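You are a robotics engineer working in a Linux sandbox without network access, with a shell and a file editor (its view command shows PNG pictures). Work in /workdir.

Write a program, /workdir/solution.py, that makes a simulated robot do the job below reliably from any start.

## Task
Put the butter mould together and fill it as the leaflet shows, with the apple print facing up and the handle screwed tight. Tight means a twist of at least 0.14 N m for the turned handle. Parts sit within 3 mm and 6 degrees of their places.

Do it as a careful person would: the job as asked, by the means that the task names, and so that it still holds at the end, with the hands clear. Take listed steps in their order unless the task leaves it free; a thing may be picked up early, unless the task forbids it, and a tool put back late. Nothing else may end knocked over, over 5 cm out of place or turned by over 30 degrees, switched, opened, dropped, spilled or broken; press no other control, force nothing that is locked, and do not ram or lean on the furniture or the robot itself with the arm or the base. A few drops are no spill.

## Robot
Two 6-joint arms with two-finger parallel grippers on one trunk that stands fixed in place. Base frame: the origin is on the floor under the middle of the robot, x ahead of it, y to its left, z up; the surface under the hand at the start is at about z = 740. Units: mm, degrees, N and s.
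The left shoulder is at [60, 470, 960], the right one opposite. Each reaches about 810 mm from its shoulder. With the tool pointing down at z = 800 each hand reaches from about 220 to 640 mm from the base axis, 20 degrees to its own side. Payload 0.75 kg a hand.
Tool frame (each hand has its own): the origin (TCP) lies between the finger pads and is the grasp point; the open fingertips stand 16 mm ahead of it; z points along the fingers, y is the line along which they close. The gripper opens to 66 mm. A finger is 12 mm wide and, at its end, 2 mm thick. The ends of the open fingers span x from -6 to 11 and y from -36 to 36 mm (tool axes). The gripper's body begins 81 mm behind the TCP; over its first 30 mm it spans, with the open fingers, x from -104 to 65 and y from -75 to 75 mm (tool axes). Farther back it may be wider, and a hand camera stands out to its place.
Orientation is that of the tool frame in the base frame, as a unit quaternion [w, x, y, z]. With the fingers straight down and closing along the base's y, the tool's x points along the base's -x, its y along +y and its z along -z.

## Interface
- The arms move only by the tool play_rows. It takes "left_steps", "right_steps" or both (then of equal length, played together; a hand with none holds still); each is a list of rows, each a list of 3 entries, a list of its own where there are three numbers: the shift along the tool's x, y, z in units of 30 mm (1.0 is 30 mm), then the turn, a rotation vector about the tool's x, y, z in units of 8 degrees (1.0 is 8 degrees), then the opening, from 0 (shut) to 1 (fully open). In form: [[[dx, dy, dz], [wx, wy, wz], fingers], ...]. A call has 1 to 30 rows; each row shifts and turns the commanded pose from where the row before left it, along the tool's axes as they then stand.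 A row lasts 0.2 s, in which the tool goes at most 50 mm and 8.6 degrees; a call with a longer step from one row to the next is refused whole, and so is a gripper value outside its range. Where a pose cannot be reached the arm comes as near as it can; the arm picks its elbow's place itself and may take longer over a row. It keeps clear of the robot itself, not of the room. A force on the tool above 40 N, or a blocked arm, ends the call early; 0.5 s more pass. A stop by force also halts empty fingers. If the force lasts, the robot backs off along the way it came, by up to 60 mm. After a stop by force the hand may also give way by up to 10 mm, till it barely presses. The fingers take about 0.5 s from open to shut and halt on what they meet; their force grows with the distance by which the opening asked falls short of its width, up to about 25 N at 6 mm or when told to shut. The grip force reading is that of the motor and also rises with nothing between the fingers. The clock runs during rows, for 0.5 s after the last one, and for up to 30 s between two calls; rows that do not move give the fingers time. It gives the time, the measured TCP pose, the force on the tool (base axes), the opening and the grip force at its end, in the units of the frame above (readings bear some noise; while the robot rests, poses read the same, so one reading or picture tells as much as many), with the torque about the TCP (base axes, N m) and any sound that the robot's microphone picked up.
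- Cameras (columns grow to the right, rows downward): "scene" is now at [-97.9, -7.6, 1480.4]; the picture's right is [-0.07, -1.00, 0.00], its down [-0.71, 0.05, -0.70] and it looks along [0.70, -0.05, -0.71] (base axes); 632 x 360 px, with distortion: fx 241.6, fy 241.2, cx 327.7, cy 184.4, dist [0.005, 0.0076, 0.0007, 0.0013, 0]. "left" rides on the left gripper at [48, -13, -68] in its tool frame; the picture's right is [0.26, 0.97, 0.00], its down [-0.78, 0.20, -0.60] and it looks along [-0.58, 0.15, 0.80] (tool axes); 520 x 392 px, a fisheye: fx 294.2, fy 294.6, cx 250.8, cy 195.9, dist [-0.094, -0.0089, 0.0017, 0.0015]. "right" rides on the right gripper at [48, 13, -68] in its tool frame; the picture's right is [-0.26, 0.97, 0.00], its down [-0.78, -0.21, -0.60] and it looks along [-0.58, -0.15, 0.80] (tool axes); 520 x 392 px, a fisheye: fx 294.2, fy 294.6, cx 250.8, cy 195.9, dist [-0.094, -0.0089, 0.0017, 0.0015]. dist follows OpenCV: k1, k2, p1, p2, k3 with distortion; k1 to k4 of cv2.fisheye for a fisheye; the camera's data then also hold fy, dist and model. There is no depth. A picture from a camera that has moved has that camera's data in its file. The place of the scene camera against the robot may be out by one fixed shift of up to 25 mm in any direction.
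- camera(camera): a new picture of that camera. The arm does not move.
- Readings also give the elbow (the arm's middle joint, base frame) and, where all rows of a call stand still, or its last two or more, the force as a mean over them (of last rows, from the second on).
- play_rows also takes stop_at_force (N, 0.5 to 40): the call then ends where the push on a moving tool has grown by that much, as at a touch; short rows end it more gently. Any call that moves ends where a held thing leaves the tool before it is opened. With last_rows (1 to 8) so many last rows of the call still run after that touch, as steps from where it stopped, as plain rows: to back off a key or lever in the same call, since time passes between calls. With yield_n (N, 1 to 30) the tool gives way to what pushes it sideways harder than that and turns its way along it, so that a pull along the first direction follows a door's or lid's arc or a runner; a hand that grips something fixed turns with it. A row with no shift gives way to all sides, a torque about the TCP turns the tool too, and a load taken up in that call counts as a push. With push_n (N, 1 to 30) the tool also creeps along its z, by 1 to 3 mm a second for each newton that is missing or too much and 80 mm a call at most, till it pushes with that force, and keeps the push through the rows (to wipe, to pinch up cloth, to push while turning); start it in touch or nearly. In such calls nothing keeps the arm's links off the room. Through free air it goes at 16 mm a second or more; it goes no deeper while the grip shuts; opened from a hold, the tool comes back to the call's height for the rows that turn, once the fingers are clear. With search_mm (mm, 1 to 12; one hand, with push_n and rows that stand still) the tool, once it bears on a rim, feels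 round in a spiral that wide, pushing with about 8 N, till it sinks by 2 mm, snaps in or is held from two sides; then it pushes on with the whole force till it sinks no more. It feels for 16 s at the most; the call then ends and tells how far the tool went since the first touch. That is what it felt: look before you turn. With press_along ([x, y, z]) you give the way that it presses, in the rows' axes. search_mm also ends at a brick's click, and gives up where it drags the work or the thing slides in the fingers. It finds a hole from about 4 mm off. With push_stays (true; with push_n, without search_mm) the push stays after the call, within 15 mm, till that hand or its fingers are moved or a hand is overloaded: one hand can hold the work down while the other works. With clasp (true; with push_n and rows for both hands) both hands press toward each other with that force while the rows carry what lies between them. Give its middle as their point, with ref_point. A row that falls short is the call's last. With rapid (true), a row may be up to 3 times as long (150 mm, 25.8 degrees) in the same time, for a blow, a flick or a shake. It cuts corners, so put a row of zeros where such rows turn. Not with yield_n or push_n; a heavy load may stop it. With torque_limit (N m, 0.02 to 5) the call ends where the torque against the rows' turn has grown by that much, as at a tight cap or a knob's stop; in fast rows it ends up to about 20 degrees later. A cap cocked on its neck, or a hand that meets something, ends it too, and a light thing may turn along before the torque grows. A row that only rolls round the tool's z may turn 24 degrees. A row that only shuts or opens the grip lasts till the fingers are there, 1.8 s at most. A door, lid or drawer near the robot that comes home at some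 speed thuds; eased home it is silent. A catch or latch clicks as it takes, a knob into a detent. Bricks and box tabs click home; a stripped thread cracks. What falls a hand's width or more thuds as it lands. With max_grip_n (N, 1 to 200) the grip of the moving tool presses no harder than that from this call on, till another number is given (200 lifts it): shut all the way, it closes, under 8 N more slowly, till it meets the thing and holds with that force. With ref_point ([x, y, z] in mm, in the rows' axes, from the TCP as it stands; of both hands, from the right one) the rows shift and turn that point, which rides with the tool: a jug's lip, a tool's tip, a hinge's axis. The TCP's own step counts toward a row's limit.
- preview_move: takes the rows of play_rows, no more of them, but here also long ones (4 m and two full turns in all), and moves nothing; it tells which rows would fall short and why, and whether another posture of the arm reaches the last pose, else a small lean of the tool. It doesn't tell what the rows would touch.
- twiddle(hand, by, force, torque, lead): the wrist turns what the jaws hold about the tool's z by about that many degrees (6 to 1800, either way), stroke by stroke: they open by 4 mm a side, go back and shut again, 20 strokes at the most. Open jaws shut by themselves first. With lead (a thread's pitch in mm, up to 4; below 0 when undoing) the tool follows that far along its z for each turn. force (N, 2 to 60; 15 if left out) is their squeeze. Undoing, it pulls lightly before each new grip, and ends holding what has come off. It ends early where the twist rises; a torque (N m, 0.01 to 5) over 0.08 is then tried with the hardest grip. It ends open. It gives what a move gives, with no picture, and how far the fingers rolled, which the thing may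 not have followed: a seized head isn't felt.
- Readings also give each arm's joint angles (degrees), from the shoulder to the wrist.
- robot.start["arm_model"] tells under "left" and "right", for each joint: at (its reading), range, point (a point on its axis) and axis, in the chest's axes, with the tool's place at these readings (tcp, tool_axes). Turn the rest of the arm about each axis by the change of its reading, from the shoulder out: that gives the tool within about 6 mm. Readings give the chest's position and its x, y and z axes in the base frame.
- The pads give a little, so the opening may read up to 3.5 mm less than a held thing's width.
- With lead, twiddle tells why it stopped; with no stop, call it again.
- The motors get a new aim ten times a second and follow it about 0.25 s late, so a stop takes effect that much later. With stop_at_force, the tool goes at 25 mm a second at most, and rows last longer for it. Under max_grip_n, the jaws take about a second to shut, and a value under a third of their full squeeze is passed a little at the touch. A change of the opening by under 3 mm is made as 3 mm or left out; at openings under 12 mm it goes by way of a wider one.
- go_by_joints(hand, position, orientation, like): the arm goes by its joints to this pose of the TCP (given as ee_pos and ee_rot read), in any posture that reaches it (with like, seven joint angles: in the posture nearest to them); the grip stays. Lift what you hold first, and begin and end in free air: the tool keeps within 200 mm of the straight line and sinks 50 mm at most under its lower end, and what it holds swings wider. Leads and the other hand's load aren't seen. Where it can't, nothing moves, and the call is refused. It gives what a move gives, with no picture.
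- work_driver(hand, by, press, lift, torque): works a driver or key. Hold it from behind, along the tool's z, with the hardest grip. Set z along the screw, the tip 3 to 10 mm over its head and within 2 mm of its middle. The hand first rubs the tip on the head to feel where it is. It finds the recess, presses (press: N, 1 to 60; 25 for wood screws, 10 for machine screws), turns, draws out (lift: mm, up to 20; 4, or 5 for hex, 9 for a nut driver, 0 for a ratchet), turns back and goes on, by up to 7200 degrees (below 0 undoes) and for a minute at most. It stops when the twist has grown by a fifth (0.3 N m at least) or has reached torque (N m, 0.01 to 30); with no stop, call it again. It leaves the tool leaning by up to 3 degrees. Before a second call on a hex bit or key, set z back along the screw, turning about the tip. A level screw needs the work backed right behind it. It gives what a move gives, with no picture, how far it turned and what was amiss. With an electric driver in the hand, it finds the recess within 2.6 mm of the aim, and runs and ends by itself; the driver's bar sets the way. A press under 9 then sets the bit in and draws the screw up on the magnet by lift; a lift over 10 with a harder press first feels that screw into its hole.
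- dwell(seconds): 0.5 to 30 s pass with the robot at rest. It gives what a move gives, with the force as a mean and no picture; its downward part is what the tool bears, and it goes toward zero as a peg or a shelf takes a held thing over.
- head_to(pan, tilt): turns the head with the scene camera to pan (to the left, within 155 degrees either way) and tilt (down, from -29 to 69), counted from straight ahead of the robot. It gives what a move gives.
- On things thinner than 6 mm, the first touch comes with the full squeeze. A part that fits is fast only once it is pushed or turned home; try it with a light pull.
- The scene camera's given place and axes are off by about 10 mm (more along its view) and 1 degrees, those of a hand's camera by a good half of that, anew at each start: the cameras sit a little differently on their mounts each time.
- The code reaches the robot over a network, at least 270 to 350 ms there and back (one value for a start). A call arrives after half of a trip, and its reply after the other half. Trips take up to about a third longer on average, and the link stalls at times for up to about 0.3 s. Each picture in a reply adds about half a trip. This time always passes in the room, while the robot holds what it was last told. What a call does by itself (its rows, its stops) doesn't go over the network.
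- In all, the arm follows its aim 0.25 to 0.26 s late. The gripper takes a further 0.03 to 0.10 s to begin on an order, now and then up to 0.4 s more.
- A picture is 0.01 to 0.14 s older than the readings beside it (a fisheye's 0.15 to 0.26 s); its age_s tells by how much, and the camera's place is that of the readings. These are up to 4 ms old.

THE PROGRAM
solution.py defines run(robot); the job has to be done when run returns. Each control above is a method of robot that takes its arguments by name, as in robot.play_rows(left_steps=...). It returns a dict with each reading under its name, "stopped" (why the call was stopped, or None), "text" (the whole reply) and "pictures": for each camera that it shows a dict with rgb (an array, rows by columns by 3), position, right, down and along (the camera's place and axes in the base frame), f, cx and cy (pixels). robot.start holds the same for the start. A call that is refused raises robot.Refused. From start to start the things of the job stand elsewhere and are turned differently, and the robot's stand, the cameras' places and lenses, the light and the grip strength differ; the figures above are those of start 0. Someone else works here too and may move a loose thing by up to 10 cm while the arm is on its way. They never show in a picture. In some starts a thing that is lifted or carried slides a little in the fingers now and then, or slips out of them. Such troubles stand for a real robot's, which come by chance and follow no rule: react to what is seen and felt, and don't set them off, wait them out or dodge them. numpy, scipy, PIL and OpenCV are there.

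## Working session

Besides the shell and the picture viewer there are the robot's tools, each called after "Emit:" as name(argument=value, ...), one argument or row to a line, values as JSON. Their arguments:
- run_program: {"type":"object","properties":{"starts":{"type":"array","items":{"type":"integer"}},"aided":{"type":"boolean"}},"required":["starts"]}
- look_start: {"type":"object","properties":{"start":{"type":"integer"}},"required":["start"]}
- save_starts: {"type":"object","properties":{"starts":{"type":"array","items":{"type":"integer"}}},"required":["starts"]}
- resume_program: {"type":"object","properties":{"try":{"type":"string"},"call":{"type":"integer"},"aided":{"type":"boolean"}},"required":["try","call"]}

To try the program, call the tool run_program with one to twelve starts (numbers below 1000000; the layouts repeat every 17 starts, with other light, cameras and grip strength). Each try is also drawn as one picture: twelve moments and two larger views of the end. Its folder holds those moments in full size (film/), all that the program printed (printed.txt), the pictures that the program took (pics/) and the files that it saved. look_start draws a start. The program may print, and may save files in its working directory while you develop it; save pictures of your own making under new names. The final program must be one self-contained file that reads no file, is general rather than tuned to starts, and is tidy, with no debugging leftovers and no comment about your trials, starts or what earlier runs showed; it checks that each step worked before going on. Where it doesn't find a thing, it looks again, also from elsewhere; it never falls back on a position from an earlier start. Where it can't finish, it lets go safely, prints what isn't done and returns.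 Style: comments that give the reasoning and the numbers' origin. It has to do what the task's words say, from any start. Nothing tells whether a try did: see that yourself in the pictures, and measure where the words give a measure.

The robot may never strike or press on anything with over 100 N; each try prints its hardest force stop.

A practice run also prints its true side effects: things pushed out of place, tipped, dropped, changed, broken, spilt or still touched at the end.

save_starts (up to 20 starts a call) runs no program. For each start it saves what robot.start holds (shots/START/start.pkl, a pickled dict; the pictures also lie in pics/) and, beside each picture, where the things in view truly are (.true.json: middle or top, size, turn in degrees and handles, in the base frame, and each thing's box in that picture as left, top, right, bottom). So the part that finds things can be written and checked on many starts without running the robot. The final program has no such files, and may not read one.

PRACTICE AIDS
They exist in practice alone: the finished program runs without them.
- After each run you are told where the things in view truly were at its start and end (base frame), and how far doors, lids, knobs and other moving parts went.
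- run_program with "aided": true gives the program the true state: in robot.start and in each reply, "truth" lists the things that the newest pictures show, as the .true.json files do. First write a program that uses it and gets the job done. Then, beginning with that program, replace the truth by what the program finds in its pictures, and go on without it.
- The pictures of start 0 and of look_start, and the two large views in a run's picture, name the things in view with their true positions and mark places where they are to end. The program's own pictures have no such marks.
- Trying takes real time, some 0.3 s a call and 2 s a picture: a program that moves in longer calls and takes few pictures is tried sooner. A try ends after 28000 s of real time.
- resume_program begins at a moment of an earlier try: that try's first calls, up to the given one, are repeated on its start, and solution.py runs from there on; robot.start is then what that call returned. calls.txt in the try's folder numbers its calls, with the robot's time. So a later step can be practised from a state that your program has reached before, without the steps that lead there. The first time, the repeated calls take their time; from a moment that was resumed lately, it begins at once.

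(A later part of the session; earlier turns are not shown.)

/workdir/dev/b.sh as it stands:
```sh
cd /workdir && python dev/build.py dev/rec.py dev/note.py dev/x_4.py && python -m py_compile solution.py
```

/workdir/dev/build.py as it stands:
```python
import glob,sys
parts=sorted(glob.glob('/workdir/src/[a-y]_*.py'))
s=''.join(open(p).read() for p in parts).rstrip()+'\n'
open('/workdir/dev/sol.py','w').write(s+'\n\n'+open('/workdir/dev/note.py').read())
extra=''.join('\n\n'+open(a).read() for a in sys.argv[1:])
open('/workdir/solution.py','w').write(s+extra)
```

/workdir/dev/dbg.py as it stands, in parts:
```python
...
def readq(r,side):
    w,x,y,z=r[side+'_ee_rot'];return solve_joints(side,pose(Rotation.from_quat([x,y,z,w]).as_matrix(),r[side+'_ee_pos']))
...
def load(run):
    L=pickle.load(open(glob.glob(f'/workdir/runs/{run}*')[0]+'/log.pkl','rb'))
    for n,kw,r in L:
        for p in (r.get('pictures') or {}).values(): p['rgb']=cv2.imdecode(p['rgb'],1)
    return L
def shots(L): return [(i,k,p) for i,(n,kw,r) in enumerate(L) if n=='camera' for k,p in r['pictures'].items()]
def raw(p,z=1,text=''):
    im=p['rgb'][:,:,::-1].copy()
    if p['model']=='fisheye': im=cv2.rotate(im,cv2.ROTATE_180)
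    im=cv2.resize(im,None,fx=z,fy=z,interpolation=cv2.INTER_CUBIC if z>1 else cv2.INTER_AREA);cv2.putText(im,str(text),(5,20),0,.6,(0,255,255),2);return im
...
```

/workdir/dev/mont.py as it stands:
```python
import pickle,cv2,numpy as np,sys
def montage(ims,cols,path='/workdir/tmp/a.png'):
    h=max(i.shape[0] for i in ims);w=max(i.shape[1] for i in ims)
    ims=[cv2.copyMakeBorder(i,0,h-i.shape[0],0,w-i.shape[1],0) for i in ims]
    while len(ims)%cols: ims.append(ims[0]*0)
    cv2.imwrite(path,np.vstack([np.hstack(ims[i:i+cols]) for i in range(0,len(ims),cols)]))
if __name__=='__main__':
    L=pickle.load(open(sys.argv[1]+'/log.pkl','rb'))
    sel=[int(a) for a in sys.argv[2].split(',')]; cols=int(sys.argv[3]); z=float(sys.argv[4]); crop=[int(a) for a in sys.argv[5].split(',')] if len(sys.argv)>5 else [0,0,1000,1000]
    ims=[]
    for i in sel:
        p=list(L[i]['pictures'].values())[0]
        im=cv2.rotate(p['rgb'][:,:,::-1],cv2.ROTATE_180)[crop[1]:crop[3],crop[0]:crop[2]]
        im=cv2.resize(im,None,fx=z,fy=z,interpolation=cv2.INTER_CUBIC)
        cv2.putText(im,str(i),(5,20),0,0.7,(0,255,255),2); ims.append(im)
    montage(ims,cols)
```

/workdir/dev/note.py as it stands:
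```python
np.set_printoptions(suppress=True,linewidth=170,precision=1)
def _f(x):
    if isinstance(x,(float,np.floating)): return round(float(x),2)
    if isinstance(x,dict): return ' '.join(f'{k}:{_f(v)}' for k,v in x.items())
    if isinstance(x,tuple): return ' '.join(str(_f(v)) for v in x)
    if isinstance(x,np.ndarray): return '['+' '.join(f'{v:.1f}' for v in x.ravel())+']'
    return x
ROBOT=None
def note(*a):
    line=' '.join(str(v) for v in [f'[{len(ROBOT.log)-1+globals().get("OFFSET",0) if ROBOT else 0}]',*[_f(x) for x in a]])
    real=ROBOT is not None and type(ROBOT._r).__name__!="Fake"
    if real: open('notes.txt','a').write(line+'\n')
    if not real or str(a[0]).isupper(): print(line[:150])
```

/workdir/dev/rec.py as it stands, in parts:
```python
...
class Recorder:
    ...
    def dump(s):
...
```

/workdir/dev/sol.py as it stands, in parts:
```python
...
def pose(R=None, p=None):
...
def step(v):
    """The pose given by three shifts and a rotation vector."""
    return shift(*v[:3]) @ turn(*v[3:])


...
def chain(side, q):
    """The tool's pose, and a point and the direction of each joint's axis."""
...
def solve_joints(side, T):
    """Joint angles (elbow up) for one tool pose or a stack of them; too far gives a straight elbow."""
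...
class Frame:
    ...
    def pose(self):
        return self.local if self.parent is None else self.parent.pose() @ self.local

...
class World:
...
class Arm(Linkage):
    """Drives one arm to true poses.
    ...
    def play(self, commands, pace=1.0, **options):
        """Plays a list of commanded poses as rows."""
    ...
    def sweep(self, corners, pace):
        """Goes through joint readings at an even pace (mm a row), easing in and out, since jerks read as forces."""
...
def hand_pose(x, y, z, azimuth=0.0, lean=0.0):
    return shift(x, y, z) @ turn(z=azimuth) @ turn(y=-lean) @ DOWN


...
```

```bash
cd /workdir && sh dev/b.sh && cat > dev/fr1.py <<'E'
from dbg import *
def readT(r,side):
    w,x,y,z=r[side+'_ee_rot'];return pose(Rotation.from_quat([x,y,z,w]).as_matrix(),r[side+'_ee_pos'])
def calls(run):
    L=pickle.load(open(glob.glob(f'/workdir/runs/{run}*')[0]+'/log.pkl','rb'))
    C={s:readT(L[0][2],s) for s in('left','right')};Q={s:readq(L[0][2],s) for s in C};out=[]
    for i,(n,kw,r) in enumerate(L):
        if n!='play_rows': continue
        for s in C:
            if s+'_steps' in kw:
                P=[solve_joints(s,C[s])]
                for d,w,o in kw[s+'_steps']: C[s]=C[s]@step(np.r_[np.array(d)*30,np.array(w)*8]);P.append(solve_joints(s,C[s]))
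                q=readq(r,s)
                out.append(dict(i=i,side=s,P=np.array(P),q0=Q[s],q=q,odd=bool(r['stopped'] or 'push_n' in kw or 'stop_at_force' in kw),F=r[s+'_force'],w=r[s+'_gripper_width']))
                Q[s]=q
                if r['stopped'] or 'push_n' in kw: C[s]=readT(r,s)
    return out
if __name__=='__main__':
    lo,hi=int(sys.argv[2]),int(sys.argv[3])
    for c in calls(sys.argv[1]):
        if lo<=c['i']<=hi:
            P=c['P'];sh=len(P)>11 and np.abs(np.diff(P[-8:],2,axis=0)).max()>0.15
            print(c['i'],c['side'][0],len(P)-1,'odd' if c['odd'] else 'shk' if sh else '   ','q',c['q'].round(0),'moved',(c['q']-c['q0']).round(1),'cmd-q',(P[-1]-c['q']).round(2))
E
cd dev && python fr1.py 023_start11 110 220 | sed 's/  */ /g'
```

```text
110 l 30 shk q [-19. 49. 47. -5. 83. -70.] moved [ 44.3 7.7 -25.3 -2. 18. -84.1] cmd-q [-0.24 0.6 -1.36 0.99 0.97 -0.68]
111 l 5 q [-11. 52. 46. -5. 82. -86.] moved [ 7.3 2.6 -0.7 -0.2 -1.3 -15.2] cmd-q [ 0.09 0.74 -1.12 1.19 0.57 -0.09]
113 l 13 shk q [-11. 52. 47. -5. 80. -85.] moved [ 0. 0.3 0.8 -0. -1.4 0.7] cmd-q [-0.13 -0.36 -0.86 1.17 0.82 -0.2 ]
114 l 12 shk q [-11. 52. 46. -4. 81. -85.] moved [-0.1 0.2 -1.1 1. 1.1 -0.1] cmd-q [-0.13 -0.31 -0.29 1.26 0.11 -0.31]
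115 l 12 shk q [-11. 53. 46. -3. 81. -85.] moved [-0. 0.1 0.3 0.4 -0.6 0.1] cmd-q [-0.12 -0.31 -0.25 1.12 0.25 -0.55]
117 l 21 shk q [-12. 55. 48. -4. 76. -85.] moved [-0.1 2.6 2.5 -0.3 -5.1 -0.1] cmd-q [ 0.04 -0.63 0.3 1.33 0.07 -0.53]
118 l 12 shk q [-11. 55. 49. -3. 75. -85.] moved [ 0.2 0.2 0.8 0.5 -0.4 -0.3] cmd-q [-0.02 -1.05 -0.17 1.06 0.38 -0.28]
119 l 3 q [-11. 55. 49. -3. 75. -85.] moved [ 0. -0. 0.2 -0. -0.2 0. ] cmd-q [-0.02 -1.02 -0.39 1.06 0.57 -0.3 ]
120 l 23 shk q [-11. 53. 46. -3. 81. -86.] moved [-0.1 -2.4 -3.1 0. 6. -0.2] cmd-q [ 0.05 -1.48 -0.1 1.06 0.37 -0.09]
121 l 15 shk q [-13. 14. 92. -3. 64. 1.] moved [ -1.5 -39.4 45.1 -0. -17.2 86.9] cmd-q [-0.66 -0.73 -0.85 1.36 0.7 -0.95]
123 l 13 shk q [-24. 37. 58. 6. 80. -71.] moved [-10.7 23.6 -33.2 9.7 16.4 -72.6] cmd-q [-0.26 0.59 -1.1 1.37 0.68 -0.63]
125 l 24 shk q [ 1. 33. 70. -14. 75. 77.] moved [ 24.2 -4.6 11.3 -20.2 -5.2 148. ] cmd-q [-0.13 -1.51 -0.79 1.24 0.68 -0.33]
127 l 26 shk q [-11. 51. 45. -4. 82. -85.] moved [ -11.9 18.6 -24.3 10.4 7.1 -161.7] cmd-q [-0.27 0.74 -1.46 1.38 0.71 -0.63]
129 l 16 shk q [-11. 52. 46. -4. 81. -85.] moved [-0.1 0.4 0.5 -0.2 -0.8 -0. ] cmd-q [ 0. -0.38 0.18 1.15 -0.05 -0.2 ]
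130 l 14 shk q [-11. 52. 47. -4. 80. -85.] moved [-0.1 0.8 1.3 0.1 -1.3 0. ] cmd-q [ 0.05 -0.39 -0.88 1.11 0.89 -0.28]
131 l 12 shk q [-11. 53. 46. -4. 81. -85.] moved [ 0.1 0.1 -1.2 0. 1.1 -0.1] cmd-q [-0.01 -0.32 -0.55 1.09 0.53 -0.27]
133 l 21 shk q [-11. 55. 48. -4. 77. -85.] moved [-0. 2.5 1.9 -0. -4.6 0.1] cmd-q [-0.01 -0.41 0.54 1.1 -0.31 -0.31]
134 l 13 shk q [-11. 55. 49. -4. 76. -85.] moved [-0. 0. 1.5 -0. -1.2 -0.1] cmd-q [-0.01 -0.44 -0.16 1.15 0.25 -0.27]
135 l 3 q [-11. 55. 49. -4. 76. -85.] moved [ 0. 0. -0.1 0. 0. 0. ] cmd-q [-0.01 -0.48 -0.11 1.15 0.23 -0.27]
136 l 19 shk q [-12. 54. 47. -4. 79. -85.] moved [-0.1 -1. -2.1 0. 3.9 -0.3] cmd-q [ 0.06 -1.42 0.08 1.14 0.22 -0.01]
137 l 14 shk q [-11. 53. 47. -4. 80. -85.] moved [ 0.2 -0.7 -0.2 -0.1 0.4 0.8] cmd-q [-0.09 -1.45 0.29 1.28 -0.13 -0.56]
139 l 30 q [-56. 39. 68. -2. 70. -8.] moved [-45.1 -14. 21.2 2. -9.5 76.3] cmd-q [-0.08 -1.61 0.57 0.29 -0.28 0.1 ]
140 l 7 q [-67. 36. 74. -1. 67. 10.] moved [-10.7 -3.2 5.8 0.9 -3.3 18. ] cmd-q [-0. -1.27 0.31 -0.43 -0.06 0.14]
142 l 16 shk q [-67. 37. 73. -1. 68. 9.] moved [-0. 1.2 -1. -0. 0.6 -0.7] cmd-q [ 0.07 0.3 -0.28 -0.19 0.28 0.13]
143 l 15 shk q [-67. 39. 72. -2. 68. 10.] moved [ 0.2 1.4 -0.4 -1.2 0.3 0.7] cmd-q [-0.03 0.28 -0.28 -0.17 0.27 -0.13]
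144 l 12 shk q [-67. 39. 72. -2. 68. 10.] moved [-0. 0.4 -0.6 -0.2 0.6 0. ] cmd-q [-0.06 0.12 0.25 -0.16 -0.29 -0.27]
146 l 13 shk q [-67. 40. 72. -3. 67. 9.] moved [-0.1 0.5 0.7 -0.2 -1.4 -0.3] cmd-q [ 0.03 -0.02 0.18 -0.14 0.15 -0.15]
147 l 12 shk q [-67. 40. 73. -2. 67. 10.] moved [0.2 0.1 0.1 0.1 0.4 0.2] cmd-q [-0.14 -0.22 0.09 -0.22 0.02 -0.28]
148 l 12 shk q [-67. 40. 73. -2. 67. 9.] moved [-0.2 -0. 0.2 -0. -0.2 -0.4] cmd-q [-0.07 -0.35 -0.2 -0.27 0.16 0.07]
150 l 15 shk q [-67. 40. 73. -2. 66. 10.] moved [-0.1 0.3 0.4 -0. -1.7 0.4] cmd-q [ 0.09 -0.04 -0.09 -0.37 0.25 -0.04]
151 l 18 shk q [-67. 41. 74. -2. 64. 10.] moved [ 0.1 0.7 0.8 -0. -2. 0. ] cmd-q [ 0. 0.22 -0.42 -0.35 0.83 -0.06]
152 l 18 shk q [-67. 41. 74. -3. 63. 10.] moved [ 0. 0.5 -0.4 -0.2 -0.4 0.1] cmd-q [-0.02 0.54 0.29 -0.17 0. -0.18]
153 l 5 odd q [-67. 40. 77. -2. 60. 9.] moved [-0.2 -1.1 3.3 0.3 -3. -0.5] cmd-q [ 0.16 1.68 -3.01 -0.51 3.02 0.31]
155 l 3 q [-67. 40. 77. -2. 60. 9.] moved [ 0. 0.1 -0.1 0. 0.1 0. ] cmd-q [-0.02 -0.06 0.14 -0. -0.08 -0.01]
156 l 23 shk q [-67. 37. 75. -3. 66. 10.] moved [-0. -3.6 -2.2 -0.6 6. 0.3] cmd-q [-0.08 -0.54 -0.27 0.26 0.3 -0.2 ]
158 l 30 q [-20. 36. 70. -4. 73. -70.] moved [ 47.1 -0.4 -4.7 -1.3 6.9 -80. ] cmd-q [-0.04 0.15 -0.91 0.88 0.47 -0.35]
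159 l 6 q [-11. 38. 72. -4. 70. -85.] moved [ 8.7 2.1 1.9 -0.3 -3.3 -14.9] cmd-q [ 0.1 0.34 -0.22 1.11 -0.08 -0.56]
161 l 13 shk q [-11. 38. 73. -5. 69. -84.] moved [-0. 0.1 1.2 -0.1 -1.4 0.8] cmd-q [ 0.04 -0.64 -0.11 1.24 -0.06 -0.5 ]
162 l 13 shk q [-11. 38. 73. -4. 68. -85.] moved [ 0.2 -0. 0.4 1. -0.5 -0.3] cmd-q [-0.02 -0.74 -0.39 1.07 0.16 -0.48]
163 l 12 shk q [-11. 38. 73. -4. 68. -85.] moved [-0. 0.1 -0. 0.1 0.2 -0.1] cmd-q [-0.01 -0.89 -0.56 1.03 0.06 -0.45]
165 l 20 shk q [-11. 41. 75. -4. 63. -85.] moved [-0.1 2.6 1.3 -0.2 -5.1 -0.1] cmd-q [ 0.14 -0.29 -0.31 1.16 -0.01 -0.37]
166 l 13 shk q [-11. 41. 75. -4. 63. -85.] moved [0.2 0.4 0. 0.1 0.1 0.3] cmd-q [ 0.09 -0.22 -0.21 1.13 -0.12 -0.58]
167 l 3 q [-11. 42. 75. -4. 63. -85.] moved [ 0. 0.1 -0.1 -0.1 0.1 0. ] cmd-q [ 0.07 -0.3 -0.06 1.22 -0.27 -0.63]
168 l 19 shk q [-11. 40. 73. -4. 67. -85.] moved [ 0.1 -1.3 -1.2 0. 3.8 -0.2] cmd-q [-0.02 -1.51 -0.46 1.12 0.09 -0.32]
169 l 15 shk q [-11. 39. 73. -4. 67. -85.] moved [-0. -1.3 0. 0. -0. 0.3] cmd-q [-0.09 -1.18 -0.66 1.11 0.3 -0.41]
171 l 30 shk q [-59. 39. 64. -3. 74. 18.] moved [-48.1 0.5 -9. 0.6 7. 103. ] cmd-q [-0. 0.3 -0.23 0.24 -0.3 0.28]
173 l 20 shk q [-59. 40. 67. -3. 71. 18.] moved [ 0.1 0.7 2.6 0.2 -3.2 -0.4] cmd-q [ 0.11 0.2 -0.67 0.21 0.05 0.24]
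174 l 15 shk q [-59. 41. 66. -4. 71. 19.] moved [ 0.2 1.1 -0.6 -0.6 0.1 0.9] cmd-q [ 0.09 0.19 -0.13 0.14 -0.24 -0.19]
175 l 13 shk q [-59. 41. 67. -4. 71. 19.] moved [-0. 0.3 0.4 -0.3 -0.4 -0.3] cmd-q [ 0.11 0.1 -0.14 0.23 -0.15 -0.14]
177 l 13 shk q [-59. 42. 67. -4. 70. 19.] moved [ 0. 0.2 0.5 0.3 -0.7 -0. ] cmd-q [ 0.08 0.16 -0.16 0.1 -0.14 -0.19]
179 l 17 shk q [-59. 43. 68. -4. 68. 18.] moved [-0.2 1. 0.8 -0.1 -1.7 -0.5] cmd-q [ 0.21 0. -0.12 0.15 -0.15 0.25]
180 l 16 shk q [-59. 44. 68. -4. 67. 18.] moved [ 0.1 1. 0.3 0. -1.4 0.1] cmd-q [ 0.14 -0.12 0.15 0.15 -0.2 0.11]
181 l 16 shk q [-59. 44. 69. -4. 66. 18.] moved [ 0.1 0.2 0.4 -0.1 -1.1 0.1] cmd-q [ 0.09 0.47 0.16 0.23 -0.29 -0.01]
183 l 3 q [-59. 44. 69. -4. 66. 18.] moved [-0. 0. 0. 0.1 -0. -0.3] cmd-q [ 0.14 0.44 0.14 0.11 -0.27 0.24]
184 l 23 shk q [-59. 42. 66. -3. 72. 18.] moved [-0. -2.3 -3. 0.1 6.3 -0.2] cmd-q [ 0.1 -1.02 0.12 0.04 -0.33 0.01]
185 l 14 shk q [-59. 40. 66. -4. 72. 18.] moved [-0. -1.2 0.4 -0.1 -0.3 -0. ] cmd-q [ 0.13 -0.82 -0.04 0.08 -0.21 0.17]
187 l 30 shk q [ 46. -19. 123. -5. 78. 10.] moved [105.3 -59.9 56.4 -1.3 5.7 -8. ] cmd-q [-0.77 -1.3 -0.06 1.16 0.01 -1.32]
188 l 1 q [ 48. -21. 124. -5. 78. 10.] moved [ 1.8 -1.1 1.2 0.1 0.1 -0.1] cmd-q [-0.62 -1.28 -0.23 1.09 -0.09 -1.3 ]
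189 r 26 shk q [ 18. 59. 38. 25. 73. 113.] moved [ 59.9 79.1 -84.5 26.8 -8.8 115.5] cmd-q [ 0.12 -0.46 0.84 0.07 -0.6 0.08]
191 r 18 shk q [ 19. 57. 47. 26. 68. 110.] moved [ 0.9 -1.8 8.7 0.4 -4.8 -2.5] cmd-q [-0.02 -1.53 0.22 -0.06 -0.03 0.07]
192 r 14 shk q [ 19. 57. 47. 26. 68. 110.] moved [ 0. -0.7 -0.1 0.3 -0.1 0.2] cmd-q [-0.12 -1.22 0.03 -0.25 0.05 -0.19]
193 r 12 shk q [ 19. 56. 46. 26. 69. 110.] moved [-0.1 -0.2 -0.4 -0.3 0.3 -0.5] cmd-q [-0.11 -0.94 0.24 -0.13 -0.2 0.1 ]
195 r 17 shk q [ 18. 58. 45. 26. 67. 109.] moved [-0.4 1.9 -1. -0. -1.1 -0.8] cmd-q [-0. -0.24 0.25 -0.16 -0.2 -0.01]
196 r 14 shk q [ 19. 59. 45. 26. 67. 109.] moved [ 0.1 1. -0. 0. -0.1 -0.1] cmd-q [-0.07 -0.56 0.39 -0.11 -0.26 -0.05]
197 r 3 q [ 19. 59. 45. 26. 67. 109.] moved [-0. -0. -0. -0. -0. 0.1] cmd-q [-0.05 -0.56 0.39 -0.09 -0.26 -0.12]
198 r 19 shk q [ 19. 58. 44. 25. 71. 111.] moved [ 0. -1.5 -1.4 -0.9 3.3 1.9] cmd-q [-0.08 -1.3 0.46 0. -0.35 -0.06]
199 r 13 shk q [ 19. 57. 44. 25. 70. 111.] moved [-0.1 -0.3 0.2 0.1 -0.6 0.2] cmd-q [-0.06 -1.59 0.38 0.14 0.1 -0.37]
201 r 30 q [40. 48. 47. 3. 77. 30.] moved [ 21.9 -10. 2.7 -22.4 6.5 -81.1] cmd-q [ 0.03 -1.75 0.63 -0.05 -0.26 -0.26]
202 r 30 q [ 67. 40. 60. -22. 71. -73.] moved [ 26.1 -7.3 13.5 -24.7 -5.2 -102.5] cmd-q [-0.17 -2.13 0.89 0.64 -0.39 -0.44]
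203 r 11 shk q [ 76. 37. 67. -31. 69. -111.] moved [ 9.7 -3.4 6.2 -9. -2.4 -38.6] cmd-q [-0.02 -1.64 -0.07 0.56 -0.01 -0.85]
205 r 16 shk q [ 76. 37. 68. -31. 67. -109.] moved [-0.3 0.6 1.3 -0.3 -2.2 1.9] cmd-q [-0.05 -0.75 0.27 0.62 -0.52 -0.24]
206 r 13 shk q [ 76. 38. 68. -31. 66. -109.] moved [ 0.1 0.5 -0.2 0.4 -0.5 0. ] cmd-q [-0.1 -0.63 0.36 0.62 -0.45 -0.21]
207 r 12 shk q [ 76. 38. 68. -31. 66. -109.] moved [-0.1 0.1 0.1 0.1 -0.1 0.2] cmd-q [-0.06 -0.51 0.34 0.63 -0.36 -0.38]
209 r 13 shk q [ 76. 39. 68. -31. 66. -109.] moved [-0. 0.8 0.3 -0.2 -0.6 0.1] cmd-q [-0.03 -0.79 0.4 0.62 -0.4 -0.17]
210 r 12 shk q [ 76. 39. 68. -31. 66. -109.] moved [ 0.1 0. 0. -0. 0. 0.2] cmd-q [-0.06 -1. 0.41 0.64 -0.42 -0.22]
211 r 12 shk q [ 76. 39. 69. -31. 65. -109.] moved [ 0. -0.1 0.4 0. -0.2 0. ] cmd-q [-0.09 -1.14 0.04 0.63 -0.26 -0.23]
213 r 15 shk q [ 76. 39. 69. -32. 65. -108.] moved [-0. 0.1 0.1 -0.6 -0.9 1.2] cmd-q [-0.02 -0.63 0.46 0.6 -0.46 -0.24]
214 r 20 shk q [ 76. 40. 70. -32. 63. -107.] moved [-0.1 0.7 1.2 -0.7 -1.9 0.8] cmd-q [ 0.11 -0.58 0.04 0.86 0.13 -0.15]
215 r 20 shk q [ 76. 41. 70. -33. 61. -106.] moved [ 0. 1.2 0.4 -0.4 -1.1 0.8] cmd-q [ 0.07 -0.91 0.28 0.73 -0.05 -0.05]
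216 r 19 shk q [ 76. 42. 70. -33. 61. -105.] moved [-0.1 0.7 0.1 -0.3 -0.7 0.8] cmd-q [ 0.16 -0.75 0.71 0.48 -0.62 0.04]
217 r 20 shk q [ 76. 43. 71. -34. 59. -104.] moved [-0. 1. 0.6 -0.8 -1.4 1.1] cmd-q [ 0.18 -0.79 0.59 0.75 -0.47 -0.18]
218 r 20 shk q [ 76. 43. 72. -35. 58. -103.] moved [ 0.2 0.9 0.7 -0.7 -1.3 1.3] cmd-q [ 0.01 -0.67 0.28 0.87 -0.32 -0.55]
219 r 19 shk q [ 76. 44. 72. -35. 58. -102.] moved [ 0.1 0.7 0. -0.3 -0.5 0.7] cmd-q [-0.08 -0.52 0.5 0.69 -0.72 -0.5 ]
220 r 5 odd q [ 77. 44. 73. -37. 57. -99.] moved [ 0.5 0. 1.2 -2.2 -0.7 3.3] cmd-q [-0.6 -0.53 -0.69 2.85 -0.03 -3.84]
```

```bash
cd /workdir/dev && python - <<'E'
from dbg import *
L=load('023_start11');S={i:p for i,k,p in shots(L)}
print([i for i in S if 180<i<260])
montage([raw(S[i],1,i) for i in (186,208,212,222,225,245)],3)
E
```

```text
[182, 186, 190, 194, 200, 204, 208, 212, 222, 225, 229, 232, 238, 241, 245, 248, 257]
```

View /workdir/tmp/a.png

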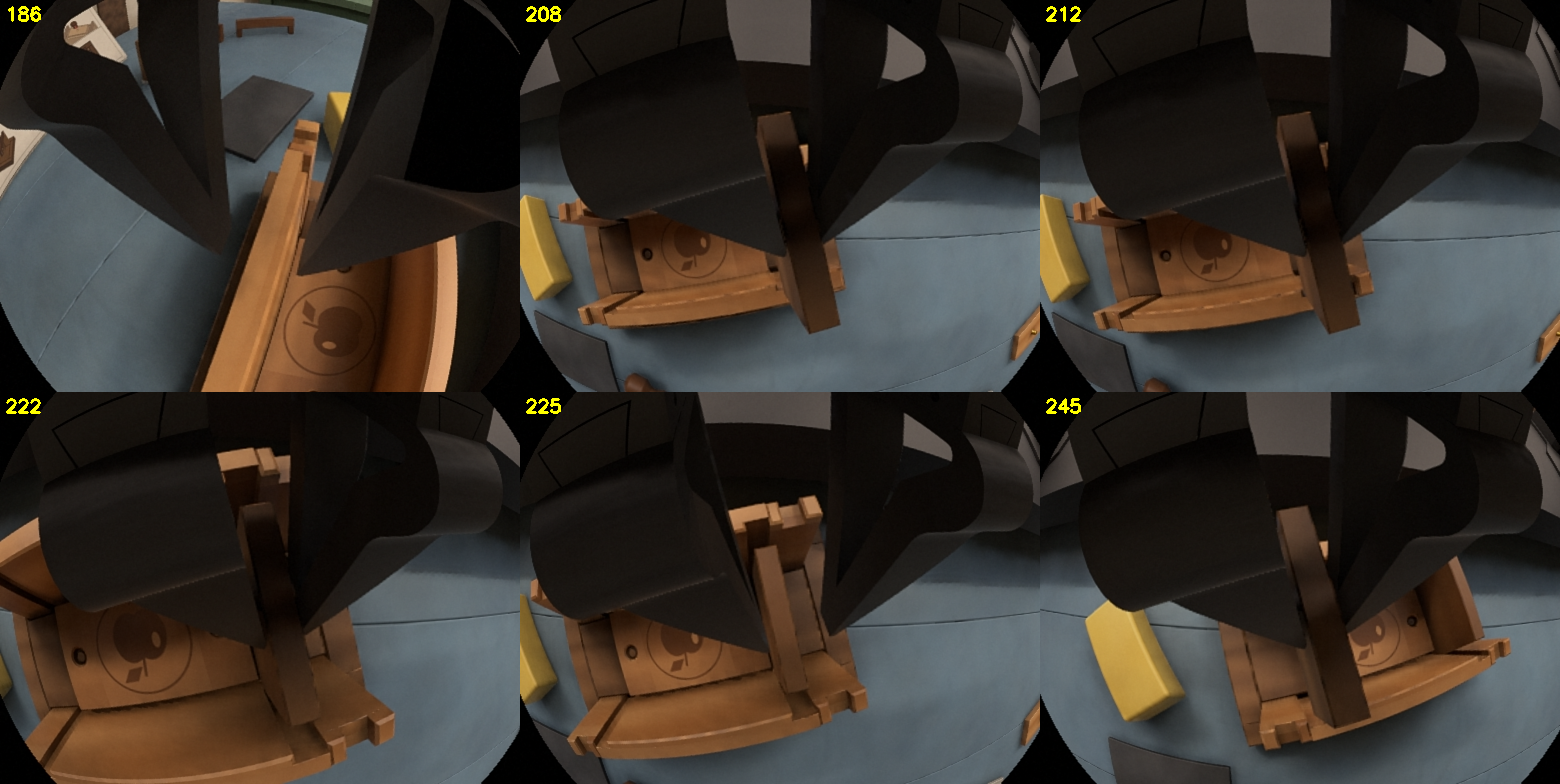

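```bash
cd /workdir && cat > dev/x_band.py <<'E'
def run(robot):
    global ROBOT
    W=World();A=[Arm(W,robot,s) for s in('left','right')];rg=np.random.default_rng(1);out=[]
    def cmd(a,path): a.play([chain(a.side,q)[0] for q in path])
    for a,k in zip(A,(1,-1)):
        for name,P in(('near',(330,330,950,0,0)),('mid',(330,30,900,-50,0)),('far',(600,330,880,0,15))):
            x,y,z,az,ln=P;q0=solve_joints(a.side,hand_pose(x,k*y,z,k*az,ln))
            a.sweep([q0],25)
            R=[]
            for s in(1,-1,1,-1):
                d=s*np.array([1,1,-1,1,1,1])*np.array([1.5,2,2,2,2,2])
                cmd(a,np.linspace(solve_joints(a.side,a.command),q0+d,8)[1:]);R.append((q0+d-a.q)*np.sign(d))
            band=np.mean(R[1:3],0)/2+np.mean(R[2:],0)/2
            line=f'{a.side[0]} {name} band {band.round(2).tolist()}'
            for amp,n in((Arm.BAND,12),(band,12),(band*1.25,12),(band*1.5,12),(band*1.5,20)):
                E=[];F=[]
                for t in range(6):
                    cmd(a,np.linspace(solve_joints(a.side,a.command),q0+rg.choice([-1,1],6)*(band+0.5),4)[1:])
                    kk=np.arange(n+3)[:,None];path=q0+amp*np.minimum((n+2-kk)/n,1)*np.cos((kk+Arm.PHASE)*np.pi/2)
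                    cmd(a,path);E.append(q0-a.q);F.append(chain(a.side,a.q)[0][:3,3])
                F=np.array(F);F-=F.mean(0)
                out.append((a.side,name,band,amp,n,np.array(E),F))
                line+=' | %.1f %.1f'%(np.sqrt((F[:,:2]**2).sum(1).mean()),F[:,2].std())
            print(line)
        a.sweep([solve_joints(a.side,hand_pose(260,k*640,1000,k*40,0))],25)
    import pickle;pickle.dump(out,open('band.pkl','wb'))
E
python dev/build.py dev/note.py dev/x_band.py
```

```text
(no output)
```

Emit:
run_program(
  starts=[11,14,2,7],
)

```text
start 11: the program ran to its end; ended at 1099 s after 392 calls; force stops 0; side effects: none; picture: runs/025_start11/film.png
truly, at the start (base frame, mm): mould base middle [449.0, 53.0, 756.0], turned -178.0 degrees; apple print board middle [451.0, 317.0, 746.0], turned 7.0 degrees; grooved side middle [564.0, 354.0, 786.0], turned -105.0 degrees; end board middle [568.0, -199.0, 781.0], turned 3.0 degrees; mould clamp middle [664.0, -327.0, 759.0], turned 95.0 degrees; grooved side middle [618.0, 340.0, 786.0], turned 75.0 degrees; end board middle [619.0, -197.0, 781.0], turned 3.0 degrees; mould clamp middle [566.0, -398.0, 759.0], turned -49.0 degrees; butter block middle [318.0, -191.0, 762.0], turned -145.0 degrees; pressing board middle [461.0, 496.0, 755.0], turned 108.0 degrees; turned handle middle [449.0, -62.0, 757.0], turned 72.0 degrees; butter slate middle [445.0, -170.0, 743.0], turned -90.0 degrees; short rack middle [593.0, -198.0, 750.0], turned -87.0 degrees
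truly, at the end (base frame, mm): mould base middle [449.0, 53.0, 756.0], turned -178.0 degrees; apple print board middle [451.0, 317.0, 746.0], turned 7.0 degrees; grooved side middle [564.0, 354.0, 786.0], turned -105.0 degrees; end board middle [568.0, -199.0, 781.0], turned 3.0 degrees; mould clamp middle [664.0, -327.0, 759.0], turned 95.0 degrees; grooved side middle [618.0, 340.0, 786.0], turned 75.0 degrees; end board middle [619.0, -197.0, 781.0], turned 3.0 degrees; mould clamp middle [566.0, -398.0, 759.0], turned -49.0 degrees; butter block middle [318.0, -191.0, 762.0], turned -145.0 degrees; pressing board middle [461.0, 496.0, 755.0], turned 108.0 degrees; turned handle middle [449.0, -62.0, 757.0], turned 72.0 degrees
l near band [0.12, 0.79, 0.61, 0.24, 0.19, 0.1] | 0.7 0.3 | 0.6 0.5 | 0.8 0.2 | 0.7 0.6 | 0.4 0.4
l mid band [0.13, 0.95, 0.41, 0.26, 0.24, 0.29] | 0.9 2.7 | 0.4 3.2 | 0.8 2.8 | 0.3 0.7 | 0.6 1.0
l far band [0.1, 0.89, 0.36, 0.21, 0.32, 0.19] | 0.6 3.3 | 0.9 2.8 | 1.1 2.4 | 0.8 0.8 | 0.8 1.0
r near band [0.18, 0.54, 0.59, 0.16, 0.38, 0.3] | 0.7 0.4 | 0.8 1.4 | 0.9 0.8 | 0.8 0.6 | 0.6 0.3
r mid band [0.15, 0.82, 0.46, 0.29, 0.27, 0.19] | 0.8 2.1 | 1.0 2.7 | 0.8 1.9 | 1.0 0.8 | 0.7 0.7
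r far band [0.16, 0.7, 0.1, 0.15, -0.04, 0.35] | 0.7 2.8 | 1.3 3.1 | 0.8 3.1 | 1.1 1.3 | 0.6 1.2

start 14: the program ran to its end; ended at 1090 s after 392 calls; force stops 0; side effects: none; picture: runs/025_start14/film.png
truly, at the start (base frame, mm): mould base middle [517.0, 34.0, 756.0], turned 164.0 degrees; apple print board middle [457.0, 332.0, 746.0], turned -63.0 degrees; grooved side middle [585.0, 245.0, 786.0], turned -70.0 degrees; end board middle [632.0, -192.0, 781.0], turned -32.0 degrees; mould clamp middle [582.0, -338.0, 759.0], turned 70.0 degrees; grooved side middle [637.0, 264.0, 786.0], turned 110.0 degrees; end board middle [676.0, -220.0, 781.0], turned -32.0 degrees; mould clamp middle [303.0, -179.0, 759.0], turned -168.0 degrees; butter block middle [470.0, -190.0, 769.0], turned -164.0 degrees; pressing board middle [289.0, 317.0, 755.0], turned -140.0 degrees; turned handle middle [419.0, -416.0, 757.0], turned -166.0 degrees; butter slate middle [466.0, -151.0, 743.0], turned -107.0 degrees; short rack middle [654.0, -206.0, 750.0], turned -122.0 degrees
truly, at the end (base frame, mm): mould base middle [517.0, 34.0, 756.0], turned 164.0 degrees; apple print board middle [457.0, 332.0, 746.0], turned -63.0 degrees; grooved side middle [585.0, 245.0, 786.0], turned -70.0 degrees; end board middle [632.0, -192.0, 781.0], turned -32.0 degrees; mould clamp middle [582.0, -338.0, 759.0], turned 70.0 degrees; grooved side middle [637.0, 264.0, 786.0], turned 110.0 degrees; end board middle [676.0, -220.0, 781.0], turned -32.0 degrees; mould clamp middle [303.0, -179.0, 759.0], turned -168.0 degrees; butter block middle [470.0, -190.0, 769.0], turned -164.0 degrees; pressing board middle [289.0, 317.0, 755.0], turned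 -140.0 degrees; turned handle middle [419.0, -416.0, 757.0], turned -166.0 degrees
l near band [0.22, 0.47, 0.45, 0.16, 0.3, 0.38] | 0.5 0.5 | 1.1 1.1 | 0.5 0.9 | 0.6 0.5 | 0.9 0.2
l mid band [0.13, 0.78, 0.31, 0.14, 0.12, 0.28] | 0.8 2.9 | 0.7 2.7 | 1.1 2.6 | 0.7 1.4 | 0.9 0.8
l far band [0.02, 0.75, 0.26, 0.15, 0.1, 0.24] | 0.6 2.2 | 1.0 3.1 | 0.9 2.7 | 0.6 0.9 | 0.6 1.1
r near band [0.22, 0.59, 0.41, 0.26, 0.36, 0.24] | 0.4 0.4 | 0.6 0.9 | 0.6 0.7 | 0.4 0.5 | 0.4 0.3
r mid band [0.09, 0.88, 0.38, 0.33, 0.33, 0.11] | 0.8 2.3 | 1.0 3.1 | 0.8 1.3 | 0.6 1.9 | 0.7 1.4
r far band [0.11, 0.88, 0.27, 0.28, 0.14, 0.1] | 0.8 3.2 | 1.0 3.6 | 1.0 2.0 | 0.9 1.1 | 0.6 0.7

start 2: the program ran to its end; ended at 1090 s after 392 calls; force stops 0; side effects: none; picture: runs/025_start2/film.png
truly, at the start (base frame, mm): mould base middle [552.0, 33.0, 756.0], turned -169.0 degrees; apple print board middle [331.0, 20.0, 746.0], turned 58.0 degrees; grooved side middle [542.0, 339.0, 786.0], turned -66.0 degrees; end board middle [548.0, -178.0, 781.0], turned 3.0 degrees; mould clamp middle [662.0, -231.0, 759.0], turned 15.0 degrees; grooved side middle [592.0, 363.0, 786.0], turned 114.0 degrees; end board middle [600.0, -176.0, 781.0], turned 3.0 degrees; mould clamp middle [639.0, -389.0, 759.0], turned 39.0 degrees; butter block middle [362.0, -192.0, 766.0], turned 37.0 degrees; pressing board middle [402.0, 300.0, 755.0], turned 23.0 degrees; turned handle middle [537.0, -388.0, 757.0], turned -117.0 degrees; butter slate middle [446.0, -161.0, 743.0], turned -75.0 degrees; short rack middle [574.0, -177.0, 750.0], turned -87.0 degrees; long rack middle [567.0, 351.0, 750.0], turned -66.0 degrees
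truly, at the end (base frame, mm): mould base middle [552.0, 33.0, 756.0], turned -169.0 degrees; apple print board middle [331.0, 20.0, 746.0], turned 58.0 degrees; grooved side middle [542.0, 339.0, 786.0], turned -66.0 degrees; end board middle [548.0, -178.0, 781.0], turned 3.0 degrees; mould clamp middle [662.0, -231.0, 759.0], turned 15.0 degrees; grooved side middle [592.0, 363.0, 786.0], turned 114.0 degrees; end board middle [600.0, -176.0, 781.0], turned 3.0 degrees; mould clamp middle [639.0, -389.0, 759.0], turned 39.0 degrees; butter block middle [362.0, -192.0, 766.0], turned 37.0 degrees; pressing board middle [402.0, 300.0, 755.0], turned 23.0 degrees; turned handle middle [537.0, -388.0, 757.0], turned -117.0 degrees
l near band [0.28, 0.51, 0.39, 0.1, 0.16, 0.35] | 0.3 0.3 | 0.8 0.9 | 0.7 1.2 | 0.6 0.6 | 0.3 0.4
l mid band [0.1, 0.97, 0.61, 0.28, 0.51, 0.22] | 0.4 2.9 | 1.1 1.9 | 0.7 1.1 | 0.8 0.8 | 0.9 0.7
l far band [0.1, 0.94, 0.52, 0.25, 0.37, 0.13] | 0.9 3.2 | 0.7 2.7 | 0.7 2.1 | 0.6 1.2 | 0.6 1.2
r near band [0.11, 0.48, 0.36, 0.17, 0.18, 0.16] | 0.7 0.3 | 1.1 1.9 | 0.9 0.5 | 0.7 1.1 | 0.5 0.6
r mid band [0.15, 0.89, 0.44, 0.05, 0.37, 0.12] | 0.8 3.1 | 0.8 2.5 | 0.6 1.9 | 0.7 0.7 | 0.5 0.5
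r far band [0.12, 0.77, 0.27, 0.19, 0.13, 0.3] | 1.1 2.9 | 0.9 3.6 | 0.9 3.0 | 0.7 1.5 | 0.7 1.3

start 7: the program ran to its end; ended at 1101 s after 392 calls; force stops 0; side effects: none; picture: runs/025_start7/film.png
truly, at the start (base frame, mm): mould base middle [457.0, 144.0, 756.0], turned -99.0 degrees; apple print board middle [321.0, 310.0, 746.0], turned -87.0 degrees; grooved side middle [573.0, 309.0, 786.0], turned -90.0 degrees; end board middle [563.0, -101.0, 781.0], turned 7.0 degrees; mould clamp middle [603.0, 51.0, 759.0], turned -168.0 degrees; grooved side middle [629.0, 308.0, 786.0], turned 90.0 degrees; end board middle [614.0, -95.0, 781.0], turned 7.0 degrees; mould clamp middle [711.0, -225.0, 759.0], turned -119.0 degrees; butter block middle [433.0, -209.0, 762.0], turned -80.0 degrees; pressing board middle [728.0, 398.0, 755.0], turned 18.0 degrees; turned handle middle [449.0, -316.0, 757.0], turned 92.0 degrees; butter slate middle [445.0, -70.0, 743.0], turned -90.0 degrees; short rack middle [588.0, -98.0, 750.0], turned -83.0 degrees
truly, at the end (base frame, mm): mould base middle [457.0, 144.0, 756.0], turned -99.0 degrees; apple print board middle [321.0, 310.0, 746.0], turned -87.0 degrees; grooved side middle [573.0, 309.0, 786.0], turned -90.0 degrees; end board middle [563.0, -101.0, 781.0], turned 7.0 degrees; mould clamp middle [603.0, 51.0, 759.0], turned -168.0 degrees; grooved side middle [629.0, 308.0, 786.0], turned 90.0 degrees; end board middle [614.0, -95.0, 781.0], turned 7.0 degrees; mould clamp middle [711.0, -225.0, 759.0], turned -119.0 degrees; butter block middle [433.0, -209.0, 762.0], turned -80.0 degrees; pressing board middle [728.0, 398.0, 755.0], turned 18.0 degrees; turned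 handle middle [449.0, -316.0, 757.0], turned 92.0 degrees
l near band [0.04, 0.64, 0.42, 0.22, 0.21, 0.02] | 0.5 0.5 | 1.1 1.2 | 0.8 0.8 | 0.4 0.2 | 0.5 0.3
l mid band [0.12, 0.82, 0.16, 0.15, 0.05, 0.31] | 0.9 3.2 | 1.0 2.5 | 0.8 2.4 | 0.6 1.2 | 0.7 1.2
l far band [0.13, 0.99, 0.47, 0.23, 0.32, 0.16] | 1.0 2.9 | 1.0 2.9 | 1.0 1.2 | 0.7 0.9 | 0.8 0.7
r near band [0.13, 0.69, 0.56, 0.21, 0.32, 0.28] | 0.5 0.3 | 0.8 1.3 | 0.4 0.6 | 0.6 0.2 | 0.6 0.3
r mid band [0.13, 0.85, 0.46, 0.24, 0.26, 0.16] | 1.0 2.7 | 0.8 3.2 | 0.4 2.0 | 0.5 1.3 | 0.9 0.7
r far band [0.12, 0.9, 0.56, 0.23, 0.35, 0.12] | 1.1 3.3 | 1.2 3.3 | 0.7 1.8 | 0.5 1.3 | 0.7 0.5
```

```bash
cd /workdir && python - <<'E'
import pickle,glob,numpy as np
np.set_printoptions(suppress=True,precision=2,linewidth=160)
D=[o for f in glob.glob('runs/025*/band.pkl') for o in pickle.load(open(f,'rb'))]
for name in('near','mid','far'):
    S=[o for o in D if o[1]==name]
    print(name,'band',np.mean([o[2] for o in S],0))
    for k in range(5):
        T=S[k::5]
        print('  amp',np.mean([o[3] for o in T],0),T[0][4],'sd',np.sqrt(np.mean([o[5].var(0,ddof=1) for o in T],0)),'mean',np.mean([o[5].mean(0) for o in T],0),'xyz',np.sqrt(np.mean([o[6].var(0,ddof=1) for o in T],0)))
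E
```

```text
near band [0.16 0.59 0.47 0.19 0.26 0.23]
  amp [0.3 0.9 0.9 0.6 0.6 0.6] 12 sd [0.09 0.09 0.09 0.09 0.1  0.17] mean [-0.1   0.02 -0.26  0.04  0.14 -0.14] xyz [0.43 0.43 0.44]
  amp [0.16 0.59 0.47 0.19 0.26 0.23] 12 sd [0.1  0.24 0.15 0.11 0.1  0.16] mean [-0.17  0.05 -0.23  0.03  0.15 -0.16] xyz [0.68 0.71 1.34]
  amp [0.2  0.74 0.59 0.24 0.33 0.29] 12 sd [0.1  0.16 0.11 0.09 0.12 0.2 ] mean [-0.17  0.02 -0.3   0.05  0.13 -0.21] xyz [0.6  0.51 0.84]
  amp [0.24 0.88 0.71 0.28 0.39 0.35] 12 sd [0.07 0.15 0.11 0.09 0.11 0.17] mean [-0.18  0.04 -0.24  0.06  0.11 -0.28] xyz [0.51 0.42 0.67]
  amp [0.24 0.88 0.71 0.28 0.39 0.35] 20 sd [0.07 0.11 0.11 0.08 0.11 0.14] mean [-0.22  0.02 -0.25  0.07  0.14 -0.35] xyz [0.48 0.36 0.41]
mid band [0.13 0.87 0.4  0.22 0.27 0.21]
  amp [0.3 0.9 0.9 0.6 0.6 0.6] 12 sd [0.07 0.32 0.14 0.1  0.14 0.14] mean [-0.05 -0.69  0.1   0.12 -0.19 -0.12] xyz [0.44 0.76 3.02]
  amp [0.13 0.87 0.4  0.22 0.27 0.21] 12 sd [0.06 0.34 0.18 0.08 0.2  0.13] mean [-0.05 -0.8   0.1   0.2  -0.18 -0.2 ] xyz [0.62 0.72 3.02]
  amp [0.16 1.09 0.5  0.27 0.34 0.26] 12 sd [0.06 0.27 0.19 0.09 0.17 0.13] mean [-0.08 -0.66  0.02  0.21 -0.14 -0.17] xyz [0.56 0.62 2.26]
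  amp [0.19 1.3  0.61 0.33 0.41 0.32] 12 sd [0.06 0.16 0.16 0.08 0.18 0.14] mean [-0.09 -0.69 -0.02  0.22 -0.13 -0.25] xyz [0.52 0.54 1.28]
  amp [0.19 1.3  0.61 0.33 0.41 0.32] 20 sd [0.06 0.13 0.2  0.09 0.2  0.12] mean [-0.07 -0.65 -0.03  0.21 -0.11 -0.22] xyz [0.54 0.57 1.  ]
far band [0.11 0.85 0.35 0.21 0.21 0.2 ]
  amp [0.3 0.9 0.9 0.6 0.6 0.6] 12 sd [0.05 0.32 0.16 0.12 0.15 0.15] mean [-0.18 -0.64 -0.13  0.29 -0.12 -0.35] xyz [0.77 0.58 3.3 ]
  amp [0.11 0.85 0.35 0.21 0.21 0.2 ] 12 sd [0.07 0.35 0.17 0.14 0.17 0.15] mean [-0.17 -0.66  0.15  0.3  -0.27 -0.35] xyz [0.89 0.64 3.44]
  amp [0.13 1.07 0.44 0.26 0.26 0.25] 12 sd [0.06 0.26 0.18 0.13 0.2  0.16] mean [-0.19 -0.77  0.26  0.32 -0.35 -0.4 ] xyz [0.73 0.63 2.58]
  amp [0.16 1.28 0.52 0.32 0.32 0.29] 12 sd [0.06 0.15 0.19 0.11 0.19 0.14] mean [-0.21 -0.72  0.24  0.37 -0.36 -0.45] xyz [0.64 0.54 1.25]
  amp [0.16 1.28 0.52 0.32 0.32 0.29] 20 sd [0.05 0.12 0.15 0.11 0.17 0.16] mean [-0.2  -0.69  0.21  0.38 -0.38 -0.42] xyz [0.59 0.47 1.08]
```

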